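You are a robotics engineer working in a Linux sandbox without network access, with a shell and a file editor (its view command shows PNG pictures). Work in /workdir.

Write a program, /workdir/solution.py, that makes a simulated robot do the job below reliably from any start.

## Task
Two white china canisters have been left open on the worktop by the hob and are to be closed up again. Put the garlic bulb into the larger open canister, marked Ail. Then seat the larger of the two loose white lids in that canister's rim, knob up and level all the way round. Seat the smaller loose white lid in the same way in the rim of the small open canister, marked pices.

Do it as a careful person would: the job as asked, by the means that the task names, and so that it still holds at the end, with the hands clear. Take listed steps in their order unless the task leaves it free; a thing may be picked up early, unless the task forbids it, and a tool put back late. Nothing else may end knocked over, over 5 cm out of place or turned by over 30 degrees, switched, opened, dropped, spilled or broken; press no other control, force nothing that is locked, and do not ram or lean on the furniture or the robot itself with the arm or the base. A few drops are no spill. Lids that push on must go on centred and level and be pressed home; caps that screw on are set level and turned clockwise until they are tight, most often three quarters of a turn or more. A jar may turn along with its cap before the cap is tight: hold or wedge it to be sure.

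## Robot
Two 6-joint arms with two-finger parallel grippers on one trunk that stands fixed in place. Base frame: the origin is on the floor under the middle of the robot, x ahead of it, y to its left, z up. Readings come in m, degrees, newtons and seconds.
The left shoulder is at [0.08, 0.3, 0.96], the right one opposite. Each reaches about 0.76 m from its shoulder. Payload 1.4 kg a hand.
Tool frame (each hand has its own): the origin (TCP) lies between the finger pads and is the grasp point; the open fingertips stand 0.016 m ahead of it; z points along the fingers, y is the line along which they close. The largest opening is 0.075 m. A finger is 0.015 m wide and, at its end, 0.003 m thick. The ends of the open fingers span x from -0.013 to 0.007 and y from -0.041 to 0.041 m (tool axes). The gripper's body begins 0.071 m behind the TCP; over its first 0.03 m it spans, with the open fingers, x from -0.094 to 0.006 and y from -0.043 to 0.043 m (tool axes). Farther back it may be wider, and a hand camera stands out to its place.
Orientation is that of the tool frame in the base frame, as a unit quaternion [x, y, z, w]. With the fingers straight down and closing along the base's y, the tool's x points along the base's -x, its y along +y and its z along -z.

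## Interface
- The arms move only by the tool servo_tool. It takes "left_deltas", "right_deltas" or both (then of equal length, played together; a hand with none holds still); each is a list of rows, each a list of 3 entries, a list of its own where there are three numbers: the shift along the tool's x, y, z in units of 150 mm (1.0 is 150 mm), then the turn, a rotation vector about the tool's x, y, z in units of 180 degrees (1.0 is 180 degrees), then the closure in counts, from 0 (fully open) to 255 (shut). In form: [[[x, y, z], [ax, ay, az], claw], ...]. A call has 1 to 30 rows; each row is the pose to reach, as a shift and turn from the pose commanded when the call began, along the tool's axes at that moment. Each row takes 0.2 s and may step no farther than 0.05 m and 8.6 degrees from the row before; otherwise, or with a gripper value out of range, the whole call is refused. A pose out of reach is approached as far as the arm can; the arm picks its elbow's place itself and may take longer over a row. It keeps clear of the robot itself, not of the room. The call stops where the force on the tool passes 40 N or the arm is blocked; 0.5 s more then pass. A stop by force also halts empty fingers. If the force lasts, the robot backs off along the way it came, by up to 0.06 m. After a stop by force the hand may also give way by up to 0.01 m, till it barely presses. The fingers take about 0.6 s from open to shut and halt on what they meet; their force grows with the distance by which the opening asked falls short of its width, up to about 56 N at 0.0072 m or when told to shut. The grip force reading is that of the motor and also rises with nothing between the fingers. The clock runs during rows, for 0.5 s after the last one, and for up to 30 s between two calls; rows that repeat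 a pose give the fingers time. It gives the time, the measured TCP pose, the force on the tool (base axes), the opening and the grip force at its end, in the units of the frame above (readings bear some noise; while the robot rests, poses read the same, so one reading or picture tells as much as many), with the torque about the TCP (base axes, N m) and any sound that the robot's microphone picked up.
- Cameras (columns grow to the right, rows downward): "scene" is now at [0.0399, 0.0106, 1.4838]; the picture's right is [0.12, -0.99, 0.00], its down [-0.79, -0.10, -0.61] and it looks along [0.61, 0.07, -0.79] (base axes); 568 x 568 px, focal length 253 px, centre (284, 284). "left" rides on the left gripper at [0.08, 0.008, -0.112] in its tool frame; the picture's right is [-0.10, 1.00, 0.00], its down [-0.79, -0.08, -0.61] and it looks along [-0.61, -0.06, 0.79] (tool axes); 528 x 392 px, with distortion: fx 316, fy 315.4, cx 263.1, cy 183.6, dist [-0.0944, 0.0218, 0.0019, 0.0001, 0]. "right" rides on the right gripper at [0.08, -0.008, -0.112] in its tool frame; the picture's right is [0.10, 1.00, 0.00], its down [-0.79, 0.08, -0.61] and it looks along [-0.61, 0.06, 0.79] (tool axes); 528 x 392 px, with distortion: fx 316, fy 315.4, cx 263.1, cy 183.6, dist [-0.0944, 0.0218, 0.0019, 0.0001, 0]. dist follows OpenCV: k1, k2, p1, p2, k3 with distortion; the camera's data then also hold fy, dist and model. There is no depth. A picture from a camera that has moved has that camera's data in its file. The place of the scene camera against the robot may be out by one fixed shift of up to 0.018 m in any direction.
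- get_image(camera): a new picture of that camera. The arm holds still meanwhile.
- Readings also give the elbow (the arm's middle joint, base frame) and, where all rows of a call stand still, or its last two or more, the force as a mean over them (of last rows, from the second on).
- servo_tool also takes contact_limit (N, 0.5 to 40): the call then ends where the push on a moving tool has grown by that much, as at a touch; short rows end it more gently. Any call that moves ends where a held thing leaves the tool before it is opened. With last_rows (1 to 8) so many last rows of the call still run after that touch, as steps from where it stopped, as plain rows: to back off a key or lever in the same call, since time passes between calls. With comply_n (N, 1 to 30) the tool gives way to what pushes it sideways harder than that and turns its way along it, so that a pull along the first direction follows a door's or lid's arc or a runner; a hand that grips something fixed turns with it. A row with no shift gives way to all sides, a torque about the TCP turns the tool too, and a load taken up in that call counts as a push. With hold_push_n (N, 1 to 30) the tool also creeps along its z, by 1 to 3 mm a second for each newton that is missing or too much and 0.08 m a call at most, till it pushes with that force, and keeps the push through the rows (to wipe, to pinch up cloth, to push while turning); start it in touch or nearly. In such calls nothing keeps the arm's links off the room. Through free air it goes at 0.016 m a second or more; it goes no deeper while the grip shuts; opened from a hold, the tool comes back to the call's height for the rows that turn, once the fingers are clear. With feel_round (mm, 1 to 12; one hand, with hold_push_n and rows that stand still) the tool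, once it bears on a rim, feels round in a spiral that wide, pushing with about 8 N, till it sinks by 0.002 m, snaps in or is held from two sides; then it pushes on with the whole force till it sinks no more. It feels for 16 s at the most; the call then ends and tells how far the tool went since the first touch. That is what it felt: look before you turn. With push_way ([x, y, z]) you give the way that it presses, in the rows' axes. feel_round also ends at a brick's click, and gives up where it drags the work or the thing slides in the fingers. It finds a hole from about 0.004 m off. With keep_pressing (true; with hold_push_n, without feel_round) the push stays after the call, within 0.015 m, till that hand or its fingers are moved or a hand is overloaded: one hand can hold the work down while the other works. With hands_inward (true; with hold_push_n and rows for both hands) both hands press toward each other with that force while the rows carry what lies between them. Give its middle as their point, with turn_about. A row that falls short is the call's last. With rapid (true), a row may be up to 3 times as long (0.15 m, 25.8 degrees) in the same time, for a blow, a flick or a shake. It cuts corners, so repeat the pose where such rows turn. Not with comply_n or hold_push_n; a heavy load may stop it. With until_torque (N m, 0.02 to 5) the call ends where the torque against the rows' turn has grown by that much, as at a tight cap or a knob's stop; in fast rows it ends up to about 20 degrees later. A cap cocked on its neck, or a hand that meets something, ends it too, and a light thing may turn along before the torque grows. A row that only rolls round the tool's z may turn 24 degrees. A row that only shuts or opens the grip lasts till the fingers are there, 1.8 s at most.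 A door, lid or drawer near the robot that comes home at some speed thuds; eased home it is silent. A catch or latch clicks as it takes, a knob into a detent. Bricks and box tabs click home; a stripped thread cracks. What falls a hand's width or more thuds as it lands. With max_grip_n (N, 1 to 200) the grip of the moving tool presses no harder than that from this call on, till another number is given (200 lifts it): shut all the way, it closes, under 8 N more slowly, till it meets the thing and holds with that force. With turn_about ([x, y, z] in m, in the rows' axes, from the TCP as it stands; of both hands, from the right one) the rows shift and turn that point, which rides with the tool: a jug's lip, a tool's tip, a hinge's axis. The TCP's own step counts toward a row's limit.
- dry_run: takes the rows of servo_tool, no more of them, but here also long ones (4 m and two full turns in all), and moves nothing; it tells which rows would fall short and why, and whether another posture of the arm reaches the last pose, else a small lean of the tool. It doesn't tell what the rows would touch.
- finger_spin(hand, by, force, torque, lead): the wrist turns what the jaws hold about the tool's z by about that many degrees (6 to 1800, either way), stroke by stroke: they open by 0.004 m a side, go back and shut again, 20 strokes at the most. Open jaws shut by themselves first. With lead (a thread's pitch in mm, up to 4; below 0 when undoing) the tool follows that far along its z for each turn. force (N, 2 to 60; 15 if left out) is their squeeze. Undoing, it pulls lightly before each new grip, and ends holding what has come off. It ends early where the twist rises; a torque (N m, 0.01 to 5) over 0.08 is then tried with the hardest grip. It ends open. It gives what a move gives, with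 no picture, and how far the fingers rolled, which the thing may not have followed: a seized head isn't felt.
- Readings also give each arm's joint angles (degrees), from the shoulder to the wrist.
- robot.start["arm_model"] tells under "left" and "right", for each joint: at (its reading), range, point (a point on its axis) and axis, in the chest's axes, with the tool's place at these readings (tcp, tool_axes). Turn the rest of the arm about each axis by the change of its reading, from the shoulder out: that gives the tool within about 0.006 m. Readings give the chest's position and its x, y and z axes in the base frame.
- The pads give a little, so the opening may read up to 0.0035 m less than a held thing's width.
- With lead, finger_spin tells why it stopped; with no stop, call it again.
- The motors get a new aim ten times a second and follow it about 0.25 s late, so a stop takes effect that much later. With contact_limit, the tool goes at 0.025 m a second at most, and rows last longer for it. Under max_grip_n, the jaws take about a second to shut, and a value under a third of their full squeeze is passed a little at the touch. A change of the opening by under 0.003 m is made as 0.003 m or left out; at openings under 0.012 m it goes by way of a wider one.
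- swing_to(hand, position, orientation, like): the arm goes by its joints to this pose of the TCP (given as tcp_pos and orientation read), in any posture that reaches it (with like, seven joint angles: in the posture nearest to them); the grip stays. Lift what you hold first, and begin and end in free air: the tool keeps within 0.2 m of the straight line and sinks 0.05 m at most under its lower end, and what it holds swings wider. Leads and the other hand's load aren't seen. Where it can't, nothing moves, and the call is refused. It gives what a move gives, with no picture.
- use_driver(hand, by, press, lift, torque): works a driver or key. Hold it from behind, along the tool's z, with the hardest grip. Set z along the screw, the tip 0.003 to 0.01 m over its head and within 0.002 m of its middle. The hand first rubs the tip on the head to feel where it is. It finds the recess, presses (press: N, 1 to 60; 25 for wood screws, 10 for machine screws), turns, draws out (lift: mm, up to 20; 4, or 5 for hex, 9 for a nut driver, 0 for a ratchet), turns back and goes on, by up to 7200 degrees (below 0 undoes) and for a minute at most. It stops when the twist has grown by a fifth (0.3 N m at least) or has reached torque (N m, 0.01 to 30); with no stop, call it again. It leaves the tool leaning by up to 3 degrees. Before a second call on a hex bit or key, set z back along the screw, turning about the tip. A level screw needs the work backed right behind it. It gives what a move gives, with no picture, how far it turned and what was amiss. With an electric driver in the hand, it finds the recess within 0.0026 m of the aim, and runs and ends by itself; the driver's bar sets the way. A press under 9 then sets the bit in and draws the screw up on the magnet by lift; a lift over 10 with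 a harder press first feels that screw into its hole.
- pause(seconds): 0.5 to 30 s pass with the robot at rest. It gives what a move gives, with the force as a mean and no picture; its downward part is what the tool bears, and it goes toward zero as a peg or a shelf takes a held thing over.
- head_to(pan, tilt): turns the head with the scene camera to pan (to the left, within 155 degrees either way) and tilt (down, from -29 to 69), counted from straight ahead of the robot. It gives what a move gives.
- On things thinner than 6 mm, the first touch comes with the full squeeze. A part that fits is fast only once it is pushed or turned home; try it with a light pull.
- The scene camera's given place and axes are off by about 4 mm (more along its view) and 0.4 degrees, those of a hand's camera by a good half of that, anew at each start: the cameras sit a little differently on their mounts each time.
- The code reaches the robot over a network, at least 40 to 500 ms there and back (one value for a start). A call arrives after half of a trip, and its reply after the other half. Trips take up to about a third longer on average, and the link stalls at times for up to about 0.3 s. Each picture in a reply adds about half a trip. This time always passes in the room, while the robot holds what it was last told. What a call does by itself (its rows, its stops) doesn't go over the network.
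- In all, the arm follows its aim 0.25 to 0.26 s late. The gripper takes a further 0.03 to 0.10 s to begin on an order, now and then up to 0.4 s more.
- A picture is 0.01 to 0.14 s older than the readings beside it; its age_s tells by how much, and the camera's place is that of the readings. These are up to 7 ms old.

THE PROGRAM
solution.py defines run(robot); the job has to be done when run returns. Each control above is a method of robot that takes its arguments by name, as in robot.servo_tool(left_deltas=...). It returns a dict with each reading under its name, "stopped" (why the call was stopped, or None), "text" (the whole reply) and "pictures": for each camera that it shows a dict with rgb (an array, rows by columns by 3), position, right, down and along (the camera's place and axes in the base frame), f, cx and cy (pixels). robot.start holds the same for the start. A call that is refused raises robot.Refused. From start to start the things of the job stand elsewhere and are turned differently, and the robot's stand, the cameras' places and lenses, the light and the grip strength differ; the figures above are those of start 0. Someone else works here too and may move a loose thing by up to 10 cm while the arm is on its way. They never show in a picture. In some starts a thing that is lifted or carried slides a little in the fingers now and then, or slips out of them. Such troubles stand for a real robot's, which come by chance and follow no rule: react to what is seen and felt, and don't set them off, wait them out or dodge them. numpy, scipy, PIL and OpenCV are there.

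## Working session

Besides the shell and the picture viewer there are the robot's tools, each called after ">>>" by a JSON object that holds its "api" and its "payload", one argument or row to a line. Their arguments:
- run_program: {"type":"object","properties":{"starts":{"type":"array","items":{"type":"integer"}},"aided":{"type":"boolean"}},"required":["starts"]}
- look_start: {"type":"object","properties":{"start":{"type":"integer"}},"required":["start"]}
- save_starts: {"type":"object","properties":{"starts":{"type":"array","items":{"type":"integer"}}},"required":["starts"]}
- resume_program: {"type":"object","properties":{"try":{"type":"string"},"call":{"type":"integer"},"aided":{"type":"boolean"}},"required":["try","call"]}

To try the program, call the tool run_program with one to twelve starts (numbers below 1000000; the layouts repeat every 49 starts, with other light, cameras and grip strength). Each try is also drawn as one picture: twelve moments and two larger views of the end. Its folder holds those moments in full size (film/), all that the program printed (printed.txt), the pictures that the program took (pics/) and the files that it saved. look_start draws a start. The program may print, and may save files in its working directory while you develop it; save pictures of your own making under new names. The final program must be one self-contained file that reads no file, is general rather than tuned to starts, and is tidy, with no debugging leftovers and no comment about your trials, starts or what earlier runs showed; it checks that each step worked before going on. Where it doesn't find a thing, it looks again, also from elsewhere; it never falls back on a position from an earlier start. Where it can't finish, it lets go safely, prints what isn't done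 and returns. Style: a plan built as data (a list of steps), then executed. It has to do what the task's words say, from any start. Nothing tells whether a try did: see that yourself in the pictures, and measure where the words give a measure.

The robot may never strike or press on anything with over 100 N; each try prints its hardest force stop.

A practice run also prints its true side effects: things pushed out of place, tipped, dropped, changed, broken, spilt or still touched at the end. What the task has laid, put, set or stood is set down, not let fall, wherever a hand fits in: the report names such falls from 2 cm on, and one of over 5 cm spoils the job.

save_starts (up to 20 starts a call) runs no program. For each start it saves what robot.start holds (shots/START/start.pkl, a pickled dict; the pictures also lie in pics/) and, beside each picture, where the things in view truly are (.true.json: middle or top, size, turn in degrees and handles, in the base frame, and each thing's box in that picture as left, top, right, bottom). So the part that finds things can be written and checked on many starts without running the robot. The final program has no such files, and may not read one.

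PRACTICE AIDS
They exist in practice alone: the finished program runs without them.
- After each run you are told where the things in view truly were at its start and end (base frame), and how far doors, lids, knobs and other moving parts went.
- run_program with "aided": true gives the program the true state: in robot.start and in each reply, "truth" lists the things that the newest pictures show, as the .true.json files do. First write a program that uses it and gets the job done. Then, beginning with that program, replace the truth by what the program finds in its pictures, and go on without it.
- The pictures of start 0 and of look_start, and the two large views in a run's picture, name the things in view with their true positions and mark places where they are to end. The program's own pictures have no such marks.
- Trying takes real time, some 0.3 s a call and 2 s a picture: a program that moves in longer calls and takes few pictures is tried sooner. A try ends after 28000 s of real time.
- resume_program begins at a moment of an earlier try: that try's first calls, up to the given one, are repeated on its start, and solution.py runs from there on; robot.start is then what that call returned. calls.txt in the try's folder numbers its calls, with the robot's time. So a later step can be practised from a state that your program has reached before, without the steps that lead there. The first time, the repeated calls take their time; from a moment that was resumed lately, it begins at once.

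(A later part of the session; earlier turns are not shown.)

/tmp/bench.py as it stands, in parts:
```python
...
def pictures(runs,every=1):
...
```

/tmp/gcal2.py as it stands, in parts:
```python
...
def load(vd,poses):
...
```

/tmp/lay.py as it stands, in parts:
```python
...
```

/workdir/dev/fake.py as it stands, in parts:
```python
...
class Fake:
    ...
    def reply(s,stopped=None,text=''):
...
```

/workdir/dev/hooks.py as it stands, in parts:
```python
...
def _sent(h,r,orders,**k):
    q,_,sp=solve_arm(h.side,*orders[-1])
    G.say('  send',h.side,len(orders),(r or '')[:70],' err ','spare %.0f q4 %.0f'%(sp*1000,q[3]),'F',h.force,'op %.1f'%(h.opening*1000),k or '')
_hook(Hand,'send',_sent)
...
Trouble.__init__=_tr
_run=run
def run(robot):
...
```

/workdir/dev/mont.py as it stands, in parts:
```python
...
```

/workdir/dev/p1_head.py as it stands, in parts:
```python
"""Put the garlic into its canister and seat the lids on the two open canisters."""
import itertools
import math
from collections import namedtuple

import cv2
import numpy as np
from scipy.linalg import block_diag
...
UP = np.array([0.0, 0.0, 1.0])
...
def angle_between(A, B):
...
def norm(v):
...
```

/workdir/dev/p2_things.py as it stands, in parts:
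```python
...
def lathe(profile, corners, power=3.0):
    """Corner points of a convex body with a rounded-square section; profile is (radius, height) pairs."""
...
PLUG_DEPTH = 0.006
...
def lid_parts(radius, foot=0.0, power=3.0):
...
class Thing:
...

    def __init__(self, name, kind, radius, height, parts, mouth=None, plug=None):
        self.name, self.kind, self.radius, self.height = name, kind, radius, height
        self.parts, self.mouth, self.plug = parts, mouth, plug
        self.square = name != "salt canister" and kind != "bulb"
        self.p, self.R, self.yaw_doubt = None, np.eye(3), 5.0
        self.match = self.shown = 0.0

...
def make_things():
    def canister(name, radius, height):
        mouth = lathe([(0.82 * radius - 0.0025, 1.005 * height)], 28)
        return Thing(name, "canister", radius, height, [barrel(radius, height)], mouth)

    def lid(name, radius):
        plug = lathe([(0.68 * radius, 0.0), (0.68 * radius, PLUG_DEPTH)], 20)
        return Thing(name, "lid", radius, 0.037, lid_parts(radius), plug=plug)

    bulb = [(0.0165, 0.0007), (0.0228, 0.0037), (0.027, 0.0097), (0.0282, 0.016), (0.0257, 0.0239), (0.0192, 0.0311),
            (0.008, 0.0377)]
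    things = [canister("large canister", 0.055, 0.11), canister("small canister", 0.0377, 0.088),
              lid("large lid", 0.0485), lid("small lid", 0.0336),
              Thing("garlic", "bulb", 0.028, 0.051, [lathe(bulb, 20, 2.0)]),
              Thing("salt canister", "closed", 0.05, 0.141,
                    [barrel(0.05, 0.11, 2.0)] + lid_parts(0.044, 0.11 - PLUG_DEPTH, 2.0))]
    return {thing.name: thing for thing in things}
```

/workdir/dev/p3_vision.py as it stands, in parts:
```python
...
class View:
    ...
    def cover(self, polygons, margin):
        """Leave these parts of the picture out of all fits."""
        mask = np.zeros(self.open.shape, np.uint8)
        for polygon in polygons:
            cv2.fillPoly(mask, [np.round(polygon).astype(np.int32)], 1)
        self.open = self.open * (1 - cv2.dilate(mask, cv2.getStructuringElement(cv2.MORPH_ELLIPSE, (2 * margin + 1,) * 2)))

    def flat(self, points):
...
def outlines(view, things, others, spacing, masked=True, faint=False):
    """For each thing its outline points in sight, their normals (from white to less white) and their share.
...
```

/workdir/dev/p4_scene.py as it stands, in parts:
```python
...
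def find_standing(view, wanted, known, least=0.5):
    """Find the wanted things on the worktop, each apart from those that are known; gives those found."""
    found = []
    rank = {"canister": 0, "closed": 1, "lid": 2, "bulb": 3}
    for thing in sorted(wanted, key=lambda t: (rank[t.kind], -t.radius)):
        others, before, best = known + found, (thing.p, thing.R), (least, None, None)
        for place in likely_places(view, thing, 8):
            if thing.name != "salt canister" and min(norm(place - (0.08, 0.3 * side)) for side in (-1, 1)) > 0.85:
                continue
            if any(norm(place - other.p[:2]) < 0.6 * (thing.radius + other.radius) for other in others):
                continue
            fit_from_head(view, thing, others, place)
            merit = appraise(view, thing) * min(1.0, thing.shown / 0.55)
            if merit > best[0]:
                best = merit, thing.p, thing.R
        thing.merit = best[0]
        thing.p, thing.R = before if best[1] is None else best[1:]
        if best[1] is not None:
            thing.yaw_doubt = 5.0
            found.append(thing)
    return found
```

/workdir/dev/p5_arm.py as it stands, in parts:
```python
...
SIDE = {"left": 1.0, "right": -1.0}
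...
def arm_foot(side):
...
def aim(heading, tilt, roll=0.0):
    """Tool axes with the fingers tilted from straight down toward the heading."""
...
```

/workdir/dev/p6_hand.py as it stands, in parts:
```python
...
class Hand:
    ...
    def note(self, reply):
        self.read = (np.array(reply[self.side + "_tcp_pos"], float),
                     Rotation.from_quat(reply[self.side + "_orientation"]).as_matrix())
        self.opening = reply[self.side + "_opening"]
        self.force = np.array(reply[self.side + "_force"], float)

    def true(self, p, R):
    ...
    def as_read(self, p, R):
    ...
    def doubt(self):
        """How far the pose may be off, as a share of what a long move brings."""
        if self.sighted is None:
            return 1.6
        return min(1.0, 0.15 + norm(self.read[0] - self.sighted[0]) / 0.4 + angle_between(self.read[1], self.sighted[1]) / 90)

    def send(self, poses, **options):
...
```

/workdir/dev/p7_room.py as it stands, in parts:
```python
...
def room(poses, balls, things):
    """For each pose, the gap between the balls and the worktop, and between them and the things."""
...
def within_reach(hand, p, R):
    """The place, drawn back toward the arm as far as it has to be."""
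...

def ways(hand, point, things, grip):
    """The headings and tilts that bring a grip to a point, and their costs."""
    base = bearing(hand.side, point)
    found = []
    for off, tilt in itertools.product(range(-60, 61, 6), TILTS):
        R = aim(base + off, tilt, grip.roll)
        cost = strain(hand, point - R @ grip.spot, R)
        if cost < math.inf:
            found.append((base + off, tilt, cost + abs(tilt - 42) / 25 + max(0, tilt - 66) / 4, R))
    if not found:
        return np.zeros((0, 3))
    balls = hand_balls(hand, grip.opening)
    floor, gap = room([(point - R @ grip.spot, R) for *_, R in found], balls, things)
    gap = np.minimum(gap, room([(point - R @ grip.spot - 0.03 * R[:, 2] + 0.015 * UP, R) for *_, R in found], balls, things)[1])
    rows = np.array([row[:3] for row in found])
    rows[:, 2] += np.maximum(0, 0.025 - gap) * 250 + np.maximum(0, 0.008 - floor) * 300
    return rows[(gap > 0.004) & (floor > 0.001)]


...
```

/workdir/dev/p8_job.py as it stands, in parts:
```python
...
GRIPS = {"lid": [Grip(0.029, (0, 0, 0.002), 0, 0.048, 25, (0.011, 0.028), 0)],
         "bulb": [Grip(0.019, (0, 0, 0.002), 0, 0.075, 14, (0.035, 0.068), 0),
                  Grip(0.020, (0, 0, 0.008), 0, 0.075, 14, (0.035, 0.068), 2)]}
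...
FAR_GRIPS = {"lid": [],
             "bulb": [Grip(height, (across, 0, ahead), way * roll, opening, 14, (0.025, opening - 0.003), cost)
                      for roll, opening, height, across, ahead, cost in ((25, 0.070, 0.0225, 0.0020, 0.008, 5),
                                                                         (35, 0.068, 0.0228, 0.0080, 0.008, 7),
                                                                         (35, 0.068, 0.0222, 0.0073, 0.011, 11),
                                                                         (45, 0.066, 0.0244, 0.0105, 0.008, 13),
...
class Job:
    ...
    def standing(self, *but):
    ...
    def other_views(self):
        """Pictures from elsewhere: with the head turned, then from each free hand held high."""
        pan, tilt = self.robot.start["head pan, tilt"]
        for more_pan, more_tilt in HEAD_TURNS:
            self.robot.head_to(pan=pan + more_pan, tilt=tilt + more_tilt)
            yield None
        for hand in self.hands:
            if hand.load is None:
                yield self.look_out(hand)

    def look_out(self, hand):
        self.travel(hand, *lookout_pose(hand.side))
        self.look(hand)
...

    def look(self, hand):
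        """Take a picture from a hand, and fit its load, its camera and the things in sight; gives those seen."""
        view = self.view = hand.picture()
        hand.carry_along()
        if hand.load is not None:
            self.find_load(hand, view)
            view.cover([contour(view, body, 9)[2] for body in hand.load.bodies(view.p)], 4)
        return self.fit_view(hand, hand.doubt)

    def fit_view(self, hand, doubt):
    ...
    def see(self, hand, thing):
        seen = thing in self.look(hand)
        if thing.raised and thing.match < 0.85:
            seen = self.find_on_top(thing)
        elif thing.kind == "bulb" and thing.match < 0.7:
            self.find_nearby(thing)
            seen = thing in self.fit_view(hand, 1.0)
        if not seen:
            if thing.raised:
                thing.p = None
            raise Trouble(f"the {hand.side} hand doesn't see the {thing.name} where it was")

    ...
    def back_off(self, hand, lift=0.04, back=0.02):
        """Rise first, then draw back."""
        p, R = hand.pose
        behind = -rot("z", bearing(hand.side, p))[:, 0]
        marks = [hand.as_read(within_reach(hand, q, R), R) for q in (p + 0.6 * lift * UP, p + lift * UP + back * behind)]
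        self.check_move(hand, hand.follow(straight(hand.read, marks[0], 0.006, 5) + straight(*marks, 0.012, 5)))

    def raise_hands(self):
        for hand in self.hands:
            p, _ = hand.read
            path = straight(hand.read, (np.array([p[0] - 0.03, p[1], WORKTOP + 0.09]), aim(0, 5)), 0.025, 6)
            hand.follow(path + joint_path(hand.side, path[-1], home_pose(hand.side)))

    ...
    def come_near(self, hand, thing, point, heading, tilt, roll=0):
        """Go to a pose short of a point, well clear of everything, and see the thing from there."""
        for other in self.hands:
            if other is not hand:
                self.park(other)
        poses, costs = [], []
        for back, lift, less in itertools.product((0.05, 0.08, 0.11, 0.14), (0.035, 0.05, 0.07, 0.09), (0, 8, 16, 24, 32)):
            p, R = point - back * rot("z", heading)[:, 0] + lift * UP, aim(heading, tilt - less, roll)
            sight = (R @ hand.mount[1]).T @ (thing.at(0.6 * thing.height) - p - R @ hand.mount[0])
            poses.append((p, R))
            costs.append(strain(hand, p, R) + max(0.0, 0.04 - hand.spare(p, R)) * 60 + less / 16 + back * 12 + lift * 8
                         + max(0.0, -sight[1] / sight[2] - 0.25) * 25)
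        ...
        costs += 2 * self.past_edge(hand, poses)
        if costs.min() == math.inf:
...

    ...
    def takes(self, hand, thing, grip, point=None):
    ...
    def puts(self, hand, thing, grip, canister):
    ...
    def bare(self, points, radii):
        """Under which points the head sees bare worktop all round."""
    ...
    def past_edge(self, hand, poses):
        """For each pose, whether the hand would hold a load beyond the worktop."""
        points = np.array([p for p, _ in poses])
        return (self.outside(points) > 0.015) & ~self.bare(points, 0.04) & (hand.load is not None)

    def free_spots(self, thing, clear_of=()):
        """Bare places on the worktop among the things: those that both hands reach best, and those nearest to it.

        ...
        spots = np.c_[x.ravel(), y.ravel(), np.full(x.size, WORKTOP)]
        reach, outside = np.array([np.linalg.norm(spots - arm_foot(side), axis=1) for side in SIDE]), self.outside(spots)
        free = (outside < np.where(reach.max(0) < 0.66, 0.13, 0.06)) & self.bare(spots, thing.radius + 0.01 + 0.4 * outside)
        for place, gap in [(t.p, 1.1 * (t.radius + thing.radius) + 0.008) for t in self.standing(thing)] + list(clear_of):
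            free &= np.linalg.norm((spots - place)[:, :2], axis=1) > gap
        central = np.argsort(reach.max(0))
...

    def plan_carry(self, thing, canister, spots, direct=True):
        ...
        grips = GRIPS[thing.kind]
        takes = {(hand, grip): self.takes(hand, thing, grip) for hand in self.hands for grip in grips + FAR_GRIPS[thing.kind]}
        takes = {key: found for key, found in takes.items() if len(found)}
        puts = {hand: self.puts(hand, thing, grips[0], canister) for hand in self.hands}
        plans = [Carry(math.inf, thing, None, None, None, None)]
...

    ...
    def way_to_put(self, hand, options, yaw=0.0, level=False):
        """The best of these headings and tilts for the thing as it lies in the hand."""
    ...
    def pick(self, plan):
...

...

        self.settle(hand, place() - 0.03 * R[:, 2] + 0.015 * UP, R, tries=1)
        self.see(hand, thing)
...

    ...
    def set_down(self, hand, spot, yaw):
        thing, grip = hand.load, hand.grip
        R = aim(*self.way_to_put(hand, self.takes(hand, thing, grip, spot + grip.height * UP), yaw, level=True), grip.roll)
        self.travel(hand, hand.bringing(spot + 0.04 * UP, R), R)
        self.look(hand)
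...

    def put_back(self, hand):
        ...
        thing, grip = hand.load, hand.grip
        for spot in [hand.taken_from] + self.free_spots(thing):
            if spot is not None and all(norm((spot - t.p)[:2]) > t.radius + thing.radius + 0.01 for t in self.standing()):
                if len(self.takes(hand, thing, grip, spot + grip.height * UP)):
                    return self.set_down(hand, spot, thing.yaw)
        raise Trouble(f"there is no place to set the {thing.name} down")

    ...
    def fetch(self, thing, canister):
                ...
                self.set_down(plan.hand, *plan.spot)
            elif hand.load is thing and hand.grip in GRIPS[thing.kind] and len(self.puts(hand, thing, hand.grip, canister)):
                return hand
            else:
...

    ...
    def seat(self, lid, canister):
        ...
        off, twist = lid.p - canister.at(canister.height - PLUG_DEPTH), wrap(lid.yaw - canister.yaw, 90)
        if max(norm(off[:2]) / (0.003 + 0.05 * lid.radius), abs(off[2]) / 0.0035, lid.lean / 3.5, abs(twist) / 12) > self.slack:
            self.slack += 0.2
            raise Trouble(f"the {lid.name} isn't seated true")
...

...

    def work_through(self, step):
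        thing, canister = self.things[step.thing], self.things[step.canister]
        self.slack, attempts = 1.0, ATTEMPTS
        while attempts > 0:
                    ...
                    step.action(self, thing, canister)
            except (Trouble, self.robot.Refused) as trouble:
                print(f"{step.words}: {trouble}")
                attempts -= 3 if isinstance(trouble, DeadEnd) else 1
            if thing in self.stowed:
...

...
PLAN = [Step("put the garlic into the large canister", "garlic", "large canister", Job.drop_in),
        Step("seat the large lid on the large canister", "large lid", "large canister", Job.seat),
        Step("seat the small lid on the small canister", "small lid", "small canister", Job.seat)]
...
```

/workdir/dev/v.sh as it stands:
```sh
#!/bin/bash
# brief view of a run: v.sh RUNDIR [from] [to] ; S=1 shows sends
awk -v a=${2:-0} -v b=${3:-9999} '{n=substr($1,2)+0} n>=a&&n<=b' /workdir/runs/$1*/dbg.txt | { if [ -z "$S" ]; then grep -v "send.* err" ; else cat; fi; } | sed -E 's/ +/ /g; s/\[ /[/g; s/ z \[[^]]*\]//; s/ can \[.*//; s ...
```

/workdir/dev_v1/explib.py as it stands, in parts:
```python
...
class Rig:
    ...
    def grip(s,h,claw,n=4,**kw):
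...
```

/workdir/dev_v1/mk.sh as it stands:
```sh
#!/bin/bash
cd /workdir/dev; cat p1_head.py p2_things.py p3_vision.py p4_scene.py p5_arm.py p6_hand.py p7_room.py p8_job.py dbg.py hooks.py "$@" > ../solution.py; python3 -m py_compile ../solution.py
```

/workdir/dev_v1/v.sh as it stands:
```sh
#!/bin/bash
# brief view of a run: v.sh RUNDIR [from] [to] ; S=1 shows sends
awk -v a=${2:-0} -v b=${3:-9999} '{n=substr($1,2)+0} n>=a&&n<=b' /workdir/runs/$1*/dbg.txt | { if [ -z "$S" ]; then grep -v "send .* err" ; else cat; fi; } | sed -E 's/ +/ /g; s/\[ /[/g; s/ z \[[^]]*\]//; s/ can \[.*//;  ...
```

```bash
cd /workdir; dev/v.sh 030_start76 112 150; cd runs/030_start76; python3 /workdir/dev/mont.py /tmp/m.png 2 0.75 $(ls d11[89]*.jpg d12[0-5]*.jpg | tail -4)
```

```text
[114 296s] look right sc:0.87/0.76 sl:0.80/0.94 shift [-2.4 -3.2 4.2] tilt 59 s119 
[117 301s] look right sc:0.82/1.00 shift [-2.8 -2.9 3.6] tilt 59 s109 LOAD 0.85 0.73 grip [2.3 0. 0.3] lean 0.2 yaw 45 TRUE [0.547, -0.013, 0.957] yaw 135 tilt 0
[117 301s] PUT [9.4 80. ] tilt now 59
[119 305s] look right sc:0.75/0.36 shift [-3.5 -2. 6.6] tilt 63 s35 LOAD 0.85 0.74 grip [2.4 0. 0.4] lean 4.4 yaw 21 TRUE [0.591, -0.046, 1.087] yaw 117 tilt 4
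[119 305s] PUT [8. 80.] tilt now 63
[122 313s] look right sc:0.66/0.10 shift [-0.4 -9. 0. ] tilt 80 s4 LOAD 0.85 0.73 grip [2.2 -0. -0.1] lean 21.6 yaw 20 TRUE [0.719, -0.027, 1.048] yaw 114 tilt 20
[122 313s] REL est [-5.4 -18.8 44.7] lean 21.6 dyaw 1 TRUE [-15. 0. 47.5] lean 20 dyaw 7
[122 313s] PUT [6.5 80. ] tilt now 80
[125 317s] look right sc?:0.29/0.18 shift [-0.4 -9. 0. ] tilt 79 s4 LOAD 0.84 0.73 grip [2.1 0. -0. ] lean 21.5 yaw 20 TRUE [0.72, -0.013, 1.031] yaw 114 tilt 21
[125 317s] REL est [-5.5 -1.7 27.5] lean 21.5 dyaw 1 TRUE [-14. 14. 30.5] lean 21 dyaw 7
[125 317s] TROUBLE the right hand doesn't see the small canister where it was
[129 331s] survey lc(612,-172,11)0.81 sc(738,-33,19)0.90 sl(314,-345,3)0.96 sc(679,-308,0)0.92
[129 331s] PUT [6.5 80. ] tilt now 35
[131 337s] look right sc:0.88/0.43 shift [-3.3 -5. 1.4] tilt 64 s47 LOAD 0.88 0.73 grip [2.7 -0. -0.6] lean 5.7 yaw 21 TRUE [0.587, -0.026, 1.056] yaw 115 tilt 5
[131 337s] PUT [6.4 80. ] tilt now 64
[134 346s] look right sc:0.83/0.07 shift [-3. -5.9 -2. ] tilt 79 s5 LOAD 0.89 0.73 grip [2.9 -0. -0.8] lean 19.9 yaw 23 TRUE [0.713, -0.028, 1.052] yaw 112 tilt 20
[134 346s] REL est [-17.8 -6.6 44.8] lean 19.9 dyaw 4 TRUE [-21. -1. 51.5] lean 20 dyaw 5
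[134 346s] PUT [1.8 84. ] tilt now 79
[138 352s] look right sc:0.86/0.15 shift [-4.1 -5.4 1.6] tilt 84 s8 LOAD 0.86 0.73 grip [3. 0. -0.8] lean 24.8 yaw 20 TRUE [0.725, -0.024, 1.033] yaw 107 tilt 25
[138 352s] REL est [-8.6 2.9 31.9] lean 24.8 dyaw 1 TRUE [-9. 3. 32.5] lean 25 dyaw 0
[141 355s] look right sc:0.87/0.15 shift [-4.3 -5. 2.3] tilt 84 s7 LOAD 0.85 0.74 grip [3.1 0. -0.9] lean 25.2 yaw 20 TRUE [0.727, -0.024, 1.032] yaw 107 tilt 25
[141 355s] REL est [-6.3 2.6 31. ] lean 25.2 dyaw 1 TRUE [-7. 3. 31.5] lean 25 dyaw 0
[143 356s] look right sc:0.85/0.17 shift [-4.5 -4.9 2.3] tilt 83 s6 LOAD 0.82 0.74 grip [3.2 -0. -1.2] lean 24.3 yaw 20 TRUE [0.726, -0.025, 1.03] yaw 107 tilt 24
[143 356s] REL est [-7.8 1.3 28.3] lean 24.3 dyaw 1 TRUE [-8. 2. 29.5] lean 24 dyaw 0
[145 357s] look right sc:0.83/0.16 shift [-4.4 -4.9 2.1] tilt 84 s5 LOAD 0.85 0.73 grip [3.2 -0. -1.1] lean 24.4 yaw 19 TRUE [0.728, -0.026, 1.03] yaw 107 tilt 24
[145 357s] REL est [-5.1 0.9 28.4] lean 24.4 dyaw 0 TRUE [-6. 1. 29.5] lean 24 dyaw 0
```

View /tmp/m.png

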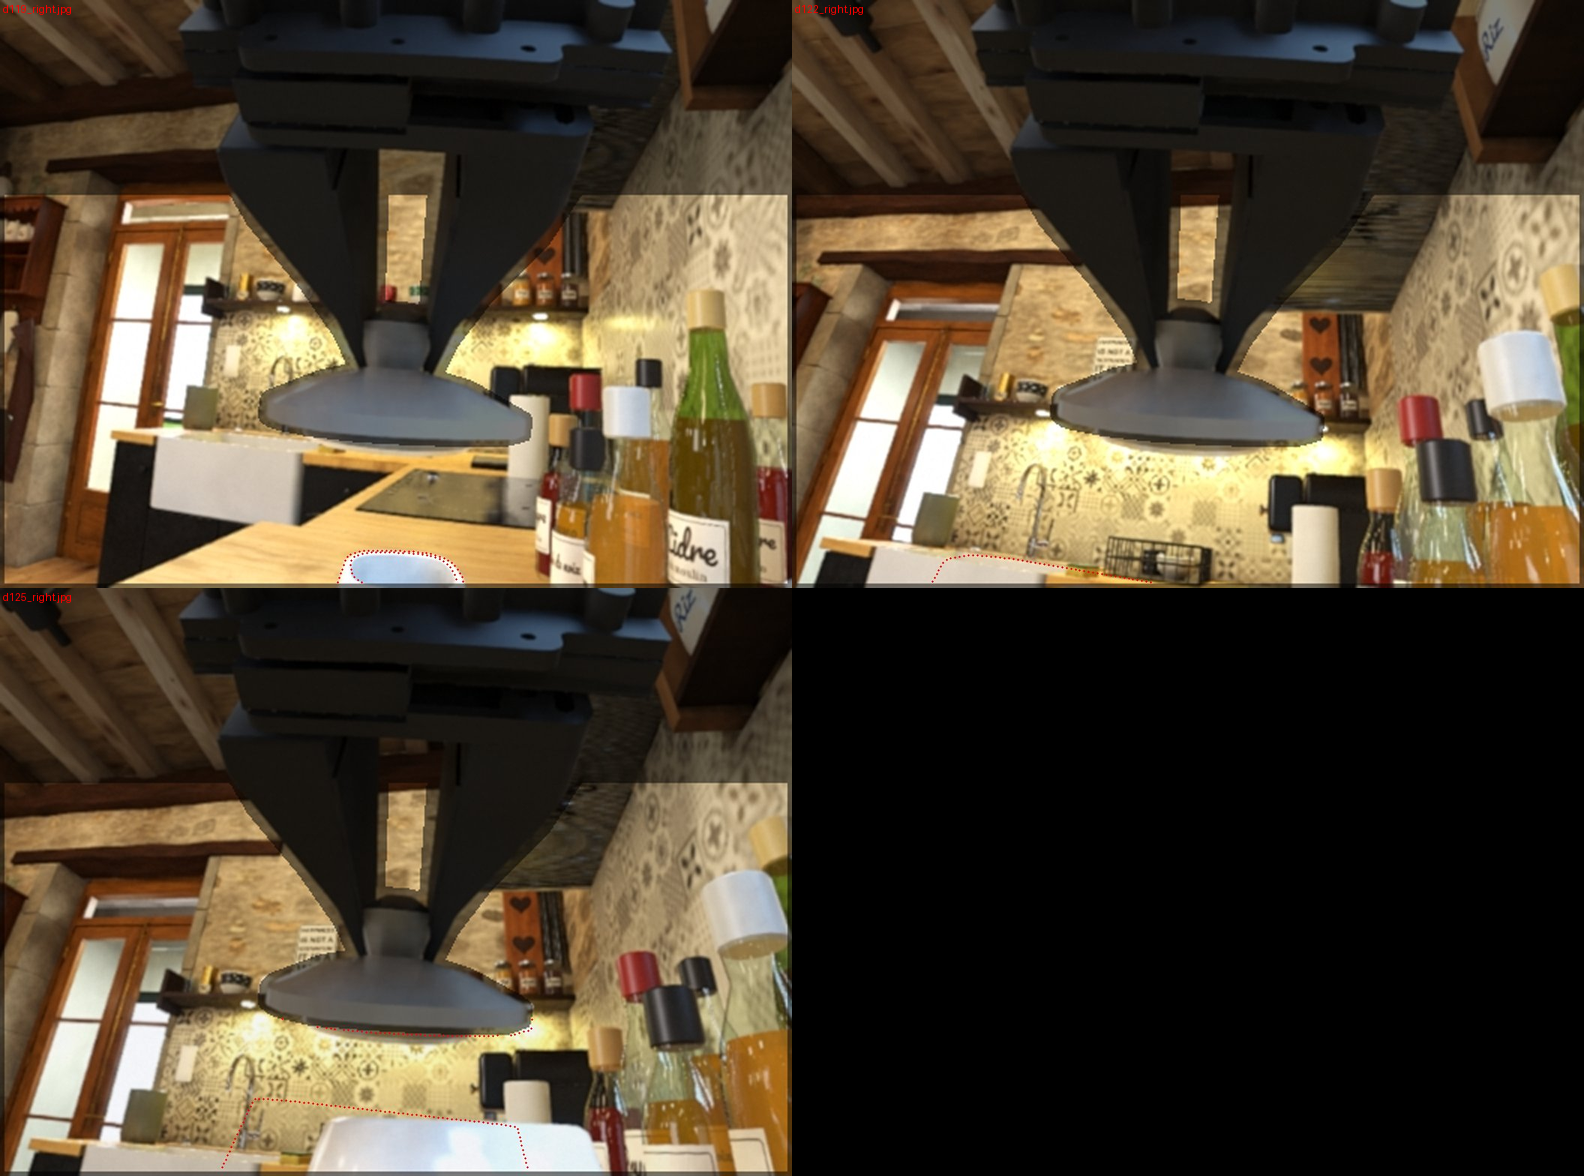

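```bash
cd /workdir/dev; python3 - <<'E'
s=open('p8_job.py').read()
s=s.replace('''    def look(self, hand):
        """Take a picture from a hand, and fit its load, its camera and the things in sight; gives those seen."""
''','''    def look(self, hand, least=50):
        """Take a picture from a hand, and fit its load, its camera and the things in sight; gives those seen.

        With fewer outline points than least to go by, the background could pass for them: only the load is fitted.
        """
''').replace('''        return self.fit_view(hand, hand.doubt)
''','''        in_sight = sum(len(points) for points, _, _ in outlines(view, self.standing(), (), 4).values())
        return self.fit_view(hand, hand.doubt) if in_sight >= least else []
''').replace("seen = thing in self.look(hand)","seen = thing in self.look(hand, least=0)")
open('p8_job.py','w').write(s)
E
./mk.sh; cd ..; S=1 W=170 dev/v.sh 030_start83 12 34; cd runs/030_start83; python3 /workdir/dev/mont.py /tmp/m.png 2 0.75 $(ls d01[3-9]*.jpg d02*.jpg d03[0-4]*.jpg| head -6)
```

```text
[12 73s] send left 12 err spare 33 q4 -6 F [-2.4 1.3 1.5] op 75.1 
[12 73s] send-miss left err [1.1 1.4 6. ]
[13 73s] look left sc:0.57/0.20 gg:0.86/1.00 shift [9.5 -0.7 -5.2] tilt 74 s35 
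[14 76s] send left 1 err spare 33 q4 -6 F [-5.8 1.7 -0.4] op 66.0 
[15 79s] send left 8 err spare 20 q4 -4 F [-8.7 3.1 -0.3] op 66.0 
[15 79s] send-miss left err [-0.1 2.5 1.8]
[16 80s] send left 2 err spare 20 q4 -3 F [-9.9 2.9 0.5] op 66.0 
[17 81s] send left 2 err spare 19 q4 -3 F [-6.1 2.3 0.1] op 66.0 
[18 81s] look left gg:0.78/0.92 shift [9.4 -0.9 -5.7] tilt 74 s22 
[19 88s] send left 5 err spare 19 q4 -3 F [-1. 1.1 1.5] op 0.0 {'max_grip_n': 14}
[20 90s] send left 3 err spare 19 q4 -3 F [-5.5 1.1 0.6] op 66.0 
[20 90s] TROUBLE the left hand didn't get hold of the garlic
[21 92s] send left 3 err spare 19 q4 -3 F [-6.6 2.1 0.7] op 66.0 
[22 96s] send left 16 err spare 31 q4 -3 F [8.6 -2.1 0.6] op 66.0 
[22 96s] send-miss left err [-1.2 1.3 -2.6]
[23 102s] send left 26 err spare 126 q4 67 F [2.9 -0.3 2.5] op 75.1 
[23 102s] send-miss left err [-2.8 -0.1 2.3]
[24 102s] survey lc(607,-192,-15)0.93 sc(633,-5,43)0.90 ll(483,-1,22)0.99 sl(395,159,63)0.96 gg(789,61,-0)0.90 sc(635,-349,-0)0.92
[24 102s] PLAN garlic cost 93.7 left grip 14/45 way [-42.1 74. ] off bearing -24 off axis -42 (array([68., 12., 90.]), 0)
[25 138s] send left 24 err spare 53 q4 -10 F [-4. 2.1 0.6] op 75.1 
[25 138s] send-miss left err [1. 1.7 2.8]
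[26 138s] look left sc:0.58/0.27 gg:0.85/1.00 shift [10.3 -0.9 -5.9] tilt 75 s56 
[27 142s] send left 8 err spare 26 q4 -4 F [-8.5 2.8 -0.4] op 75.1 
[27 142s] send-miss left err [-0.2 1.2 2.1]
[28 142s] look left sc:0.51/0.08 gg:0.80/1.00 shift [10.6 -1.1 -6.1] tilt 74 s30 
[29 144s] send left 1 err spare 26 q4 -4 F [-8.5 1.9 -0.6] op 66.0 
[30 150s] send left 25 err spare 7 q4 2 F [-10.4 3.6 -1. ] op 66.0 
[30 150s] send-miss left err [-0.2 -0.6 2.7]
[31 151s] send left 3 err spare 7 q4 2 F [-8.4 2.3 -1. ] op 66.0 
[32 151s] look left gg:0.75/0.94 shift [10.4 -1.2 -6.5] tilt 74 s9 
[33 154s] send left 8 err spare 5 q4 3 F [-9. 2.9 0. ] op 66.0 
[34 154s] look left gg:0.77/0.93 shift [10.3 -1.2 -6.7] tilt 74 s7 
```

View /tmp/m.png

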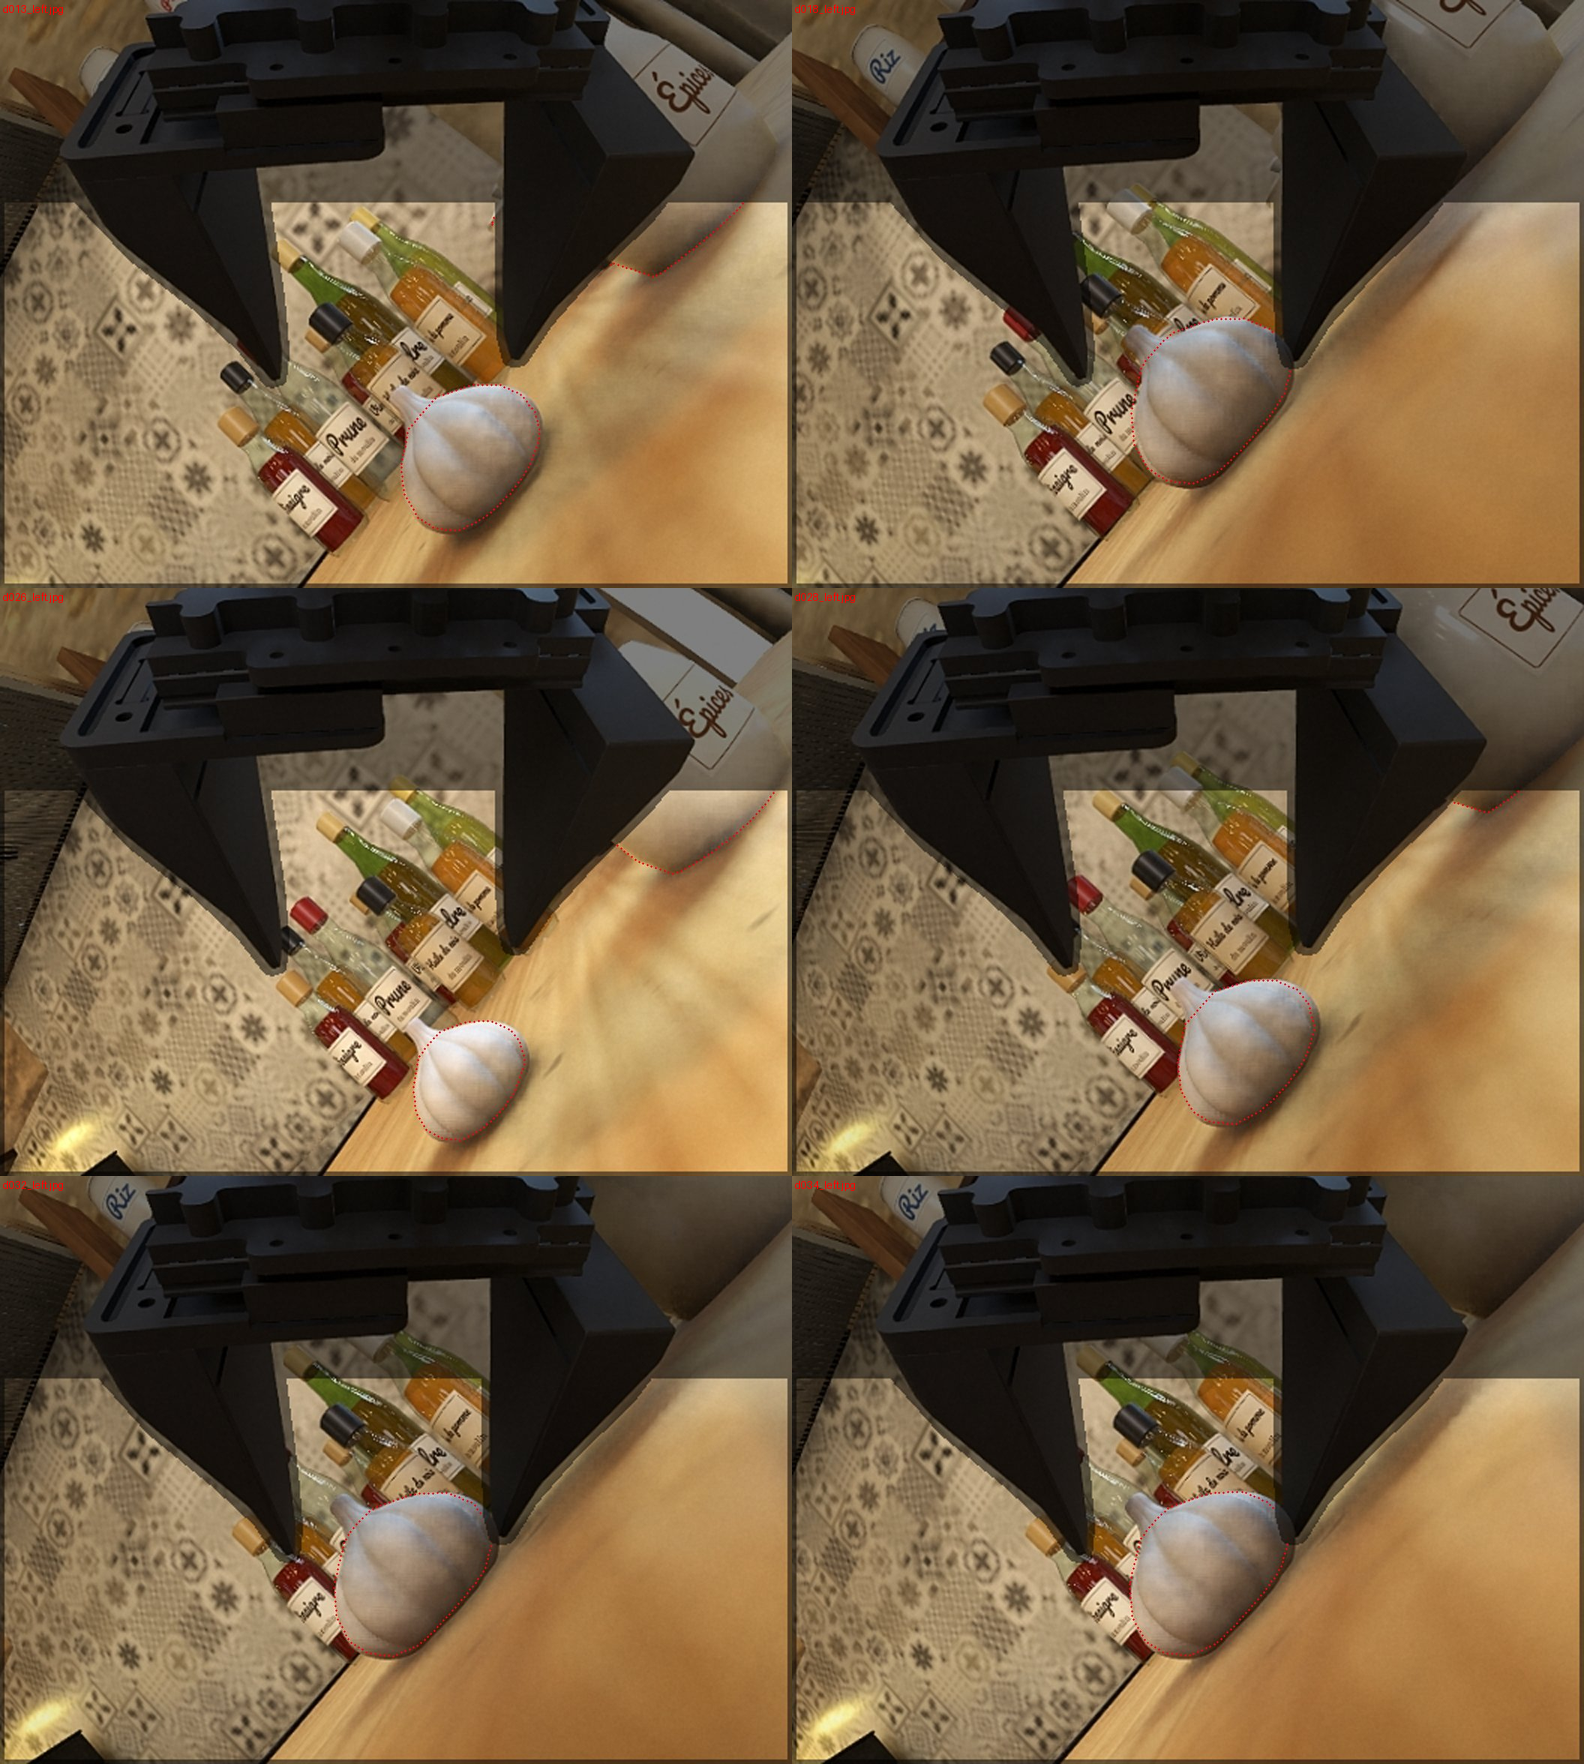

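```bash
cd /workdir/dev; awk 'length>120{print FILENAME":"FNR": "length}' p*.py; python3 -m pyflakes --version; python3 -m pycodestyle --version; python3 /tmp/lay.py | sed -n '1,3p;47,49p'; cat fake.py | head -70
```

```text
p3_vision.py:38: 123
p6_hand.py:72: 126
p7_room.py:115: 128
p8_job.py:214: 121
p8_job.py:235: 123
p8_job.py:282: 121
p8_job.py:283: 124
p8_job.py:284: 122
p8_job.py:293: 126
p8_job.py:383: 122
p8_job.py:395: 123
p8_job.py:410: 122
p8_job.py:451: 124
p8_job.py:524: 128
0 C -- c -- L -- l -- g -- S -- 
1 C -- c -- L -- l -- g -- S -- 
2 C -- c -- L -- l -- g -- S -- 
46 C -- c -- L -- l -- g -- S -- 
47 C -- c -- L -- l -- g -- S -- 
48 C -- c -- L -- l -- g -- S -- 
"""crude stand-in robot: python3 fake.py START... ; runs ../solution.py in /tmp/fake/START"""
import sys,os,pickle,time,traceback,numpy as np,cv2,math,io,contextlib
from scipy.spatial.transform import Rotation
src=open('/workdir/solution.py').read()
TR=pickle.load(open('/tmp/truths.pkl','rb'))
NM={'large canister':'garlic canister','small canister':'spice canister','large lid':'garlic canister lid','small lid':'spice canister lid','garlic':'garlic bulb','salt canister':'salt canister'}
class Refused(Exception): pass
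class Fake:
    Refused=Refused
    def __init__(s,n,M):
        s.M=M;s.rng=np.random.default_rng(n);st=pickle.load(open(f'/workdir/shots/{n%49}/start.pkl','rb'));s.st=st;s.t=0;s.calls=0;s.hits={}
        s.T=M['make_things']()
        for k,t in list(s.T.items()):
            if NM[k] in TR[n%49]: x=TR[n%49][NM[k]];t.stand(*x['centre'][:2],x['yaw'])
            else: del s.T[k]
        s.H={h:M['Hand'](type('R',(),{'start':st}),h) for h in('left','right')}
        for h in s.H.values(): h.shift=s.rng.normal(0,.004,3);h.twist=M['turn'](s.rng.normal(0,.025,3));h.op=.075
        s.cam={k:v for k,v in st['pictures']['scene'].items() if k!='rgb'};s.sshift=s.rng.normal(0,.007,3)*(1,1,0)
        s.start=dict(st);s.start.pop('truth',0);s.start['pictures']=dict(st['pictures'],scene=s.get_image('scene')['pictures']['scene'])
    def truth(s):
        return [dict(name=NM[k],centre=np.round(t.at(t.height/2),3).tolist(),yaw=t.yaw,tilt=t.lean,foot_top_z=0) for k,t in s.T.items()]
    def reply(s,stopped=None,text=''):
        r=dict(stopped=stopped,text=text,time=s.t,truth=s.truth())
        for k,h in s.H.items():
            r[k+'_tcp_pos']=h.read[0].tolist();r[k+'_orientation']=Rotation.from_matrix(h.read[1]).as_quat().tolist();r[k+'_opening']=h.op;r[k+'_force']=[0,0,0];r[k+'_grip_force']=0
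        return r
    def servo_tool(s,left_deltas=None,right_deltas=None,**k):
        M=s.M;s.calls+=1;text=''
        for side,rows in(('left',left_deltas),('right',right_deltas)):
            if rows is None: continue
            h=s.H[side];p0,R0=h.order;prev=h.order
            if not 0<len(rows)<=30: raise Refused('rows')
            for d,a,c in rows:
                p,R=p0+R0@np.array(d)*.15,R0@M['turn'](np.array(a)*np.pi)
                if np.linalg.norm(p-prev[0])>.05 or M['angle_between'](R,prev[1])>8.6 or not 0<=c<=255: raise Refused('step')
                prev=p,R;q,_,sp=M['solve_arm'](side,p,R);s.t+=.2
                if sp<0 or abs(q[3])>88.5: text='out of reach';h.order=h.read;break
                h.order=p,R;L=M['LAG'];h.read=M['arm_pose'](side,np.clip(M['solve_arm'](side,*h.read)[0],q-L[1],q-L[0]));h.carry_along();op=.075*(1-c/255);P,Q=h.pose
                if h.load is None:
                    for t in s.T.values():
                        if t.kind in('lid','bulb'):
                            for z,w in ((.029,.0172),) if t.kind=='lid' else ((.02,.052),):
                                if op<w<=h.op and np.linalg.norm(t.at(z)-P)<(.013 if t.kind=="lid" else .03) and h.load is None: h.grip=M['GRIPS'][t.kind][0];h.take(t);h.w=w
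                if h.load is not None and op>h.w:
                    t=h.load;h.load=None;z=.9
                    for c_ in s.T.values():
                        if c_.kind=='canister' and np.linalg.norm(c_.p[:2]-t.p[:2])<.03: z=.9+(c_.height-.006 if t.kind=='lid' else .005)
                    s.hits['fall '+t.name]=round(t.p[2]-z,3);t.stand(*t.p[:2],t.yaw);t.p[2]=z
                h.op=max(op,h.w) if h.load is not None else op
                h.opening=h.op;h.closure=c
                if P[0]>.35 or P[2]>.95:
                  for t in s.T.values():
                    if t is not h.load and np.linalg.norm(t.p[:2]-P[:2])>.035:
                        f,g=M['room']([(P,Q)],M['laden_balls'](h),[t])
                        if g[0]<0: s.hits[t.name]=min(s.hits.get(t.name,0),round(float(g[0]),3))
                        if f[0]<0 and P[2]>.9 and s.calls>2 and h.load is None: s.hits['top']=min(s.hits.get('top',0),round(float(f[0]),3))
        s.t+=.6;return s.reply(None,text)
    def pause(s,seconds): return s.reply()
    def head_to(s,pan,tilt):
        r=s.M['rot'];R=r('z',pan)@r('y',tilt);s.cam.update(along=R[:,0],right=-R[:,1],down=-R[:,2]);return s.reply()
    def get_image(s,camera):
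        M=s.M;s.calls+=1
        if camera=='scene':
            pic=dict(s.cam,rgb=np.zeros((568,568,3),np.uint8));v=M['View'](pic);v.p=v.p+s.sshift
        else:
            h=s.H[camera];pic=dict(s.st['pictures'][camera]);p,R=h.read;C=R@h.mount[1]
            pic.update(position=p+R@h.mount[0],right=C[:,0],down=C[:,1],along=C[:,2]);v=M['View'](pic);p,R=h.pose;v.p,v.R=p+R@h.mount[0],R@h.mount[1]
        im=np.zeros(v.rgb.shape,np.uint8);im[:]=(205,160,95)
        if camera=='scene':
            o=s.st['pictures']['scene']['rgb']
python3.13: No module named pyflakes
python3.13: No module named pycodestyle
```

```bash
cd /workdir/dev; python3 - <<'E'
def edit(f,*pairs):
    s=open(f).read()
    for a,b in pairs:
        assert s.count(a)==1,(f,a,s.count(a))
        s=s.replace(a,b)
    open(f,'w').write(s)
edit('p1_head.py',('''"""Put the garlic into its canister and seat the lids on the two open canisters."""
''','''"""Put the garlic into its canister and seat the lids on the two open canisters.

The things are found by fitting their outlines to the head's pictures. The arms' readings are too rough for a lid, so
near its work a hand is guided by its own camera, which is fitted to the same outlines. PLAN, at the end, lists the
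steps; each is checked, and begun again from a fresh look if it didn't work.
"""
'''))
edit('p2_things.py',
 ('def __init__(self, name, kind, radius, height, parts, mouth=None, plug=None):','def __init__(self, name, kind, radius, height, parts, mouth=None, plug=None, square=True, handled=True):'),
 ('''        self.square = name != "salt canister" and kind != "bulb"
''','''        self.square, self.handled = square, handled
'''),
 ('[lathe(bulb, 20, 2.0)]),','[lathe(bulb, 20, 2.0)], square=False),'),
 ('lid_parts(0.044, 0.11 - PLUG_DEPTH, 2.0))]','lid_parts(0.044, 0.11 - PLUG_DEPTH, 2.0), square=False, handled=False)]'))
edit('p3_vision.py',
 ('''        self.open = self.open * (1 - cv2.dilate(mask, cv2.getStructuringElement(cv2.MORPH_ELLIPSE, (2 * margin + 1,) * 2)))
''','''        disc = cv2.getStructuringElement(cv2.MORPH_ELLIPSE, (2 * margin + 1,) * 2)
        self.open = self.open * (1 - cv2.dilate(mask, disc))
'''))
edit('p4_scene.py',('        thing.merit = best[0]\n',''),
 ('if thing.name != "salt canister" and min(norm(place - (0.08, 0.3 * side)) for side in (-1, 1)) > 0.85:','if thing.handled and min(norm(place - arm_foot(side)[:2]) for side in SIDE) > 0.87:'))
edit('p6_hand.py',('''        self.force = np.array(reply[self.side + "_force"], float)
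''',''),
 ('''        return min(1.0, 0.15 + norm(self.read[0] - self.sighted[0]) / 0.4 + angle_between(self.read[1], self.sighted[1]) / 90)
''','''        (p, R), (seen_p, seen_R) = self.read, self.sighted
        return min(1.0, 0.15 + norm(p - seen_p) / 0.4 + angle_between(R, seen_R) / 90)
'''))
edit('p7_room.py',('''    floor, gap = room([(point - R @ grip.spot, R) for *_, R in found], balls, things)
    gap = np.minimum(gap, room([(point - R @ grip.spot - 0.03 * R[:, 2] + 0.015 * UP, R) for *_, R in found], balls, things)[1])
''','''    poses = [(point - R @ grip.spot, R) for *_, R in found]
    floor, gap = room(poses, balls, things)
    gap = np.minimum(gap, room([(short_of(p, R), R) for p, R in poses], balls, things)[1])
'''),('''def ways(hand, point''','''def short_of(p, R):
    """Where the last, straight approach to a pose begins."""
    return p - 0.03 * R[:, 2] + 0.015 * UP


def ways(hand, point'''))
edit('p8_job.py',
 ('place() - 0.03 * R[:, 2] + 0.015 * UP, R, tries=1','short_of(place(), R), R, tries=1'),
 ('''        marks = [hand.as_read(within_reach(hand, q, R), R) for q in (p + 0.6 * lift * UP, p + lift * UP + back * behind)]
''','''        marks = [hand.as_read(within_reach(hand, p + shift, R), R)
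                 for shift in (0.6 * lift * UP, lift * UP + back * behind)]
'''),
 ('''        for back, lift, less in itertools.product((0.05, 0.08, 0.11, 0.14), (0.035, 0.05, 0.07, 0.09), (0, 8, 16, 24, 32)):
''','''        for back, lift, less in itertools.product((0.05, 0.08, 0.11, 0.14), (0.035, 0.05, 0.07, 0.09), range(0, 33, 8)):
'''),
 ('''        points = np.array([p for p, _ in poses])
        return (self.outside(points) > 0.015) & ~self.bare(points, 0.04) & (hand.load is not None)
''','''        if hand.load is None:
            return np.zeros(len(poses), bool)
        points = np.array([p for p, _ in poses])
        return (self.outside(points) > 0.015) & ~self.bare(points, 0.04)
'''),
 ('''        reach, outside = np.array([np.linalg.norm(spots - arm_foot(side), axis=1) for side in SIDE]), self.outside(spots)
        free = (outside < np.where(reach.max(0) < 0.66, 0.13, 0.06)) & self.bare(spots, thing.radius + 0.01 + 0.4 * outside)
        for place, gap in [(t.p, 1.1 * (t.radius + thing.radius) + 0.008) for t in self.standing(thing)] + list(clear_of):
''','''        reach = np.array([np.linalg.norm(spots - arm_foot(side), axis=1) for side in SIDE])
        outside = self.outside(spots)
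        free = outside < np.where(reach.max(0) < 0.66, 0.13, 0.06)
        free &= self.bare(spots, thing.radius + 0.01 + 0.4 * outside)
        taken = [(t.p, 1.1 * (t.radius + thing.radius) + 0.008) for t in self.standing(thing)]
        for place, gap in taken + list(clear_of):
'''),
 ('''        takes = {(hand, grip): self.takes(hand, thing, grip) for hand in self.hands for grip in grips + FAR_GRIPS[thing.kind]}
''','''        takes = {(hand, grip): self.takes(hand, thing, grip)
                 for hand in self.hands for grip in grips + FAR_GRIPS[thing.kind]}
'''),
 ('''        R = aim(*self.way_to_put(hand, self.takes(hand, thing, grip, spot + grip.height * UP), yaw, level=True), grip.roll)
''','''        options = self.takes(hand, thing, grip, spot + grip.height * UP)
        R = aim(*self.way_to_put(hand, options, yaw, level=True), grip.roll)
'''),
 ('''        for spot in [hand.taken_from] + self.free_spots(thing):
            if spot is not None and all(norm((spot - t.p)[:2]) > t.radius + thing.radius + 0.01 for t in self.standing()):
                if len(self.takes(hand, thing, grip, spot + grip.height * UP)):
                    return self.set_down(hand, spot, thing.yaw)
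''','''        for spot in [hand.taken_from] * (hand.taken_from is not None) + self.free_spots(thing):
            clear = all(norm((spot - t.p)[:2]) > t.radius + thing.radius + 0.01 for t in self.standing())
            if clear and len(self.takes(hand, thing, grip, spot + grip.height * UP)):
                self.set_down(hand, spot, thing.yaw)
                return
'''),
 ('''            elif hand.load is thing and hand.grip in GRIPS[thing.kind] and len(self.puts(hand, thing, hand.grip, canister)):
''','''            elif (hand.load is thing and hand.grip in GRIPS[thing.kind]
                  and len(self.puts(hand, thing, hand.grip, canister))):
'''),
 ('''        if max(norm(off[:2]) / (0.003 + 0.05 * lid.radius), abs(off[2]) / 0.0035, lid.lean / 3.5, abs(twist) / 12) > self.slack:
''','''        faults = norm(off[:2]) / (0.003 + 0.05 * lid.radius), abs(off[2]) / 0.0035, lid.lean / 3.5, abs(twist) / 12
        if max(faults) > self.slack:
'''),
 ('''    def work_through(self, step):
''','''    def work_through(self, step):
        """Carry out a step, beginning again from what is seen whenever it goes wrong; tells whether it is done."""
'''),
 ('''            except (Trouble, self.robot.Refused) as trouble:
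                print(f"{step.words}: {trouble}")
''','''            except Exception as trouble:
                print(f"{step.words}: {trouble}")
'''),
 ('''            except (Trouble, self.robot.Refused) as trouble:
                print(f"clearing away: {trouble}")
''','''            except Exception as trouble:
                print(f"clearing away: {trouble}")
'''),
 ('''    def raise_hands(self):
''','''    def raise_hands(self):
        """Lift both hands above the worktop, before they come over it."""
'''))
edit('hooks.py',("'F',h.force,","'F',np.array(G.log[-1][2].get(h.side+'_force',0)),"),
 ("_run=run","""_pr=print
def print(*a,**k):
    import sys,traceback
    e=sys.exc_info()[1]
    if e is not None and not isinstance(e,Trouble) and 'file' not in k: _pr(traceback.format_exc()[-900:])
    _pr(*a,**k)
_run=run"""))
E
cat > final.sh <<'E'
#!/bin/bash
cd /workdir/dev; cat p1_head.py p2_things.py p3_vision.py p4_scene.py p5_arm.py p6_hand.py p7_room.py p8_job.py > ../solution.py; python3 -m py_compile ../solution.py; awk 'length>120{print FNR": "length}' ../solution.py
E
chmod +x final.sh; ./final.sh; ./mk.sh; OMP_NUM_THREADS=1 python3 fake.py 0 5 2>&1 | tail; python3 - <<'E'
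import pickle,numpy as np
T=pickle.load(open('/tmp/truths.pkl','rb'))
for n in (8,27,34,46):
    print(n,{k[:12]:(np.round(np.array(v['centre'][:2])*1000).astype(int).tolist()) for k,v in T[n].items()})
    g=np.array(T[n]['garlic bulb']['centre']);print('  r',[round(float(np.hypot(g[0]-.08,g[1]-y)),3) for y in(.3,-.3)])
E
```

```text
1299: 122

The above exception was the direct cause of the following exception:

Traceback (most recent call last):
  File "/workdir/dev/fake.py", line 95, in <module>
    for r in P.imap(one,[int(a) for a in sys.argv[1:]]): print(r,flush=True)
             ~~~~~~^^^^^^^^^^^^^^^^^^^^^^^^^^^^^^^^^^^^
KeyError: 'garlic'
8 {}Traceback (most recent call last):
  File "<stdin>", line 5, in <module>
KeyError: 'garlic bulb'
```

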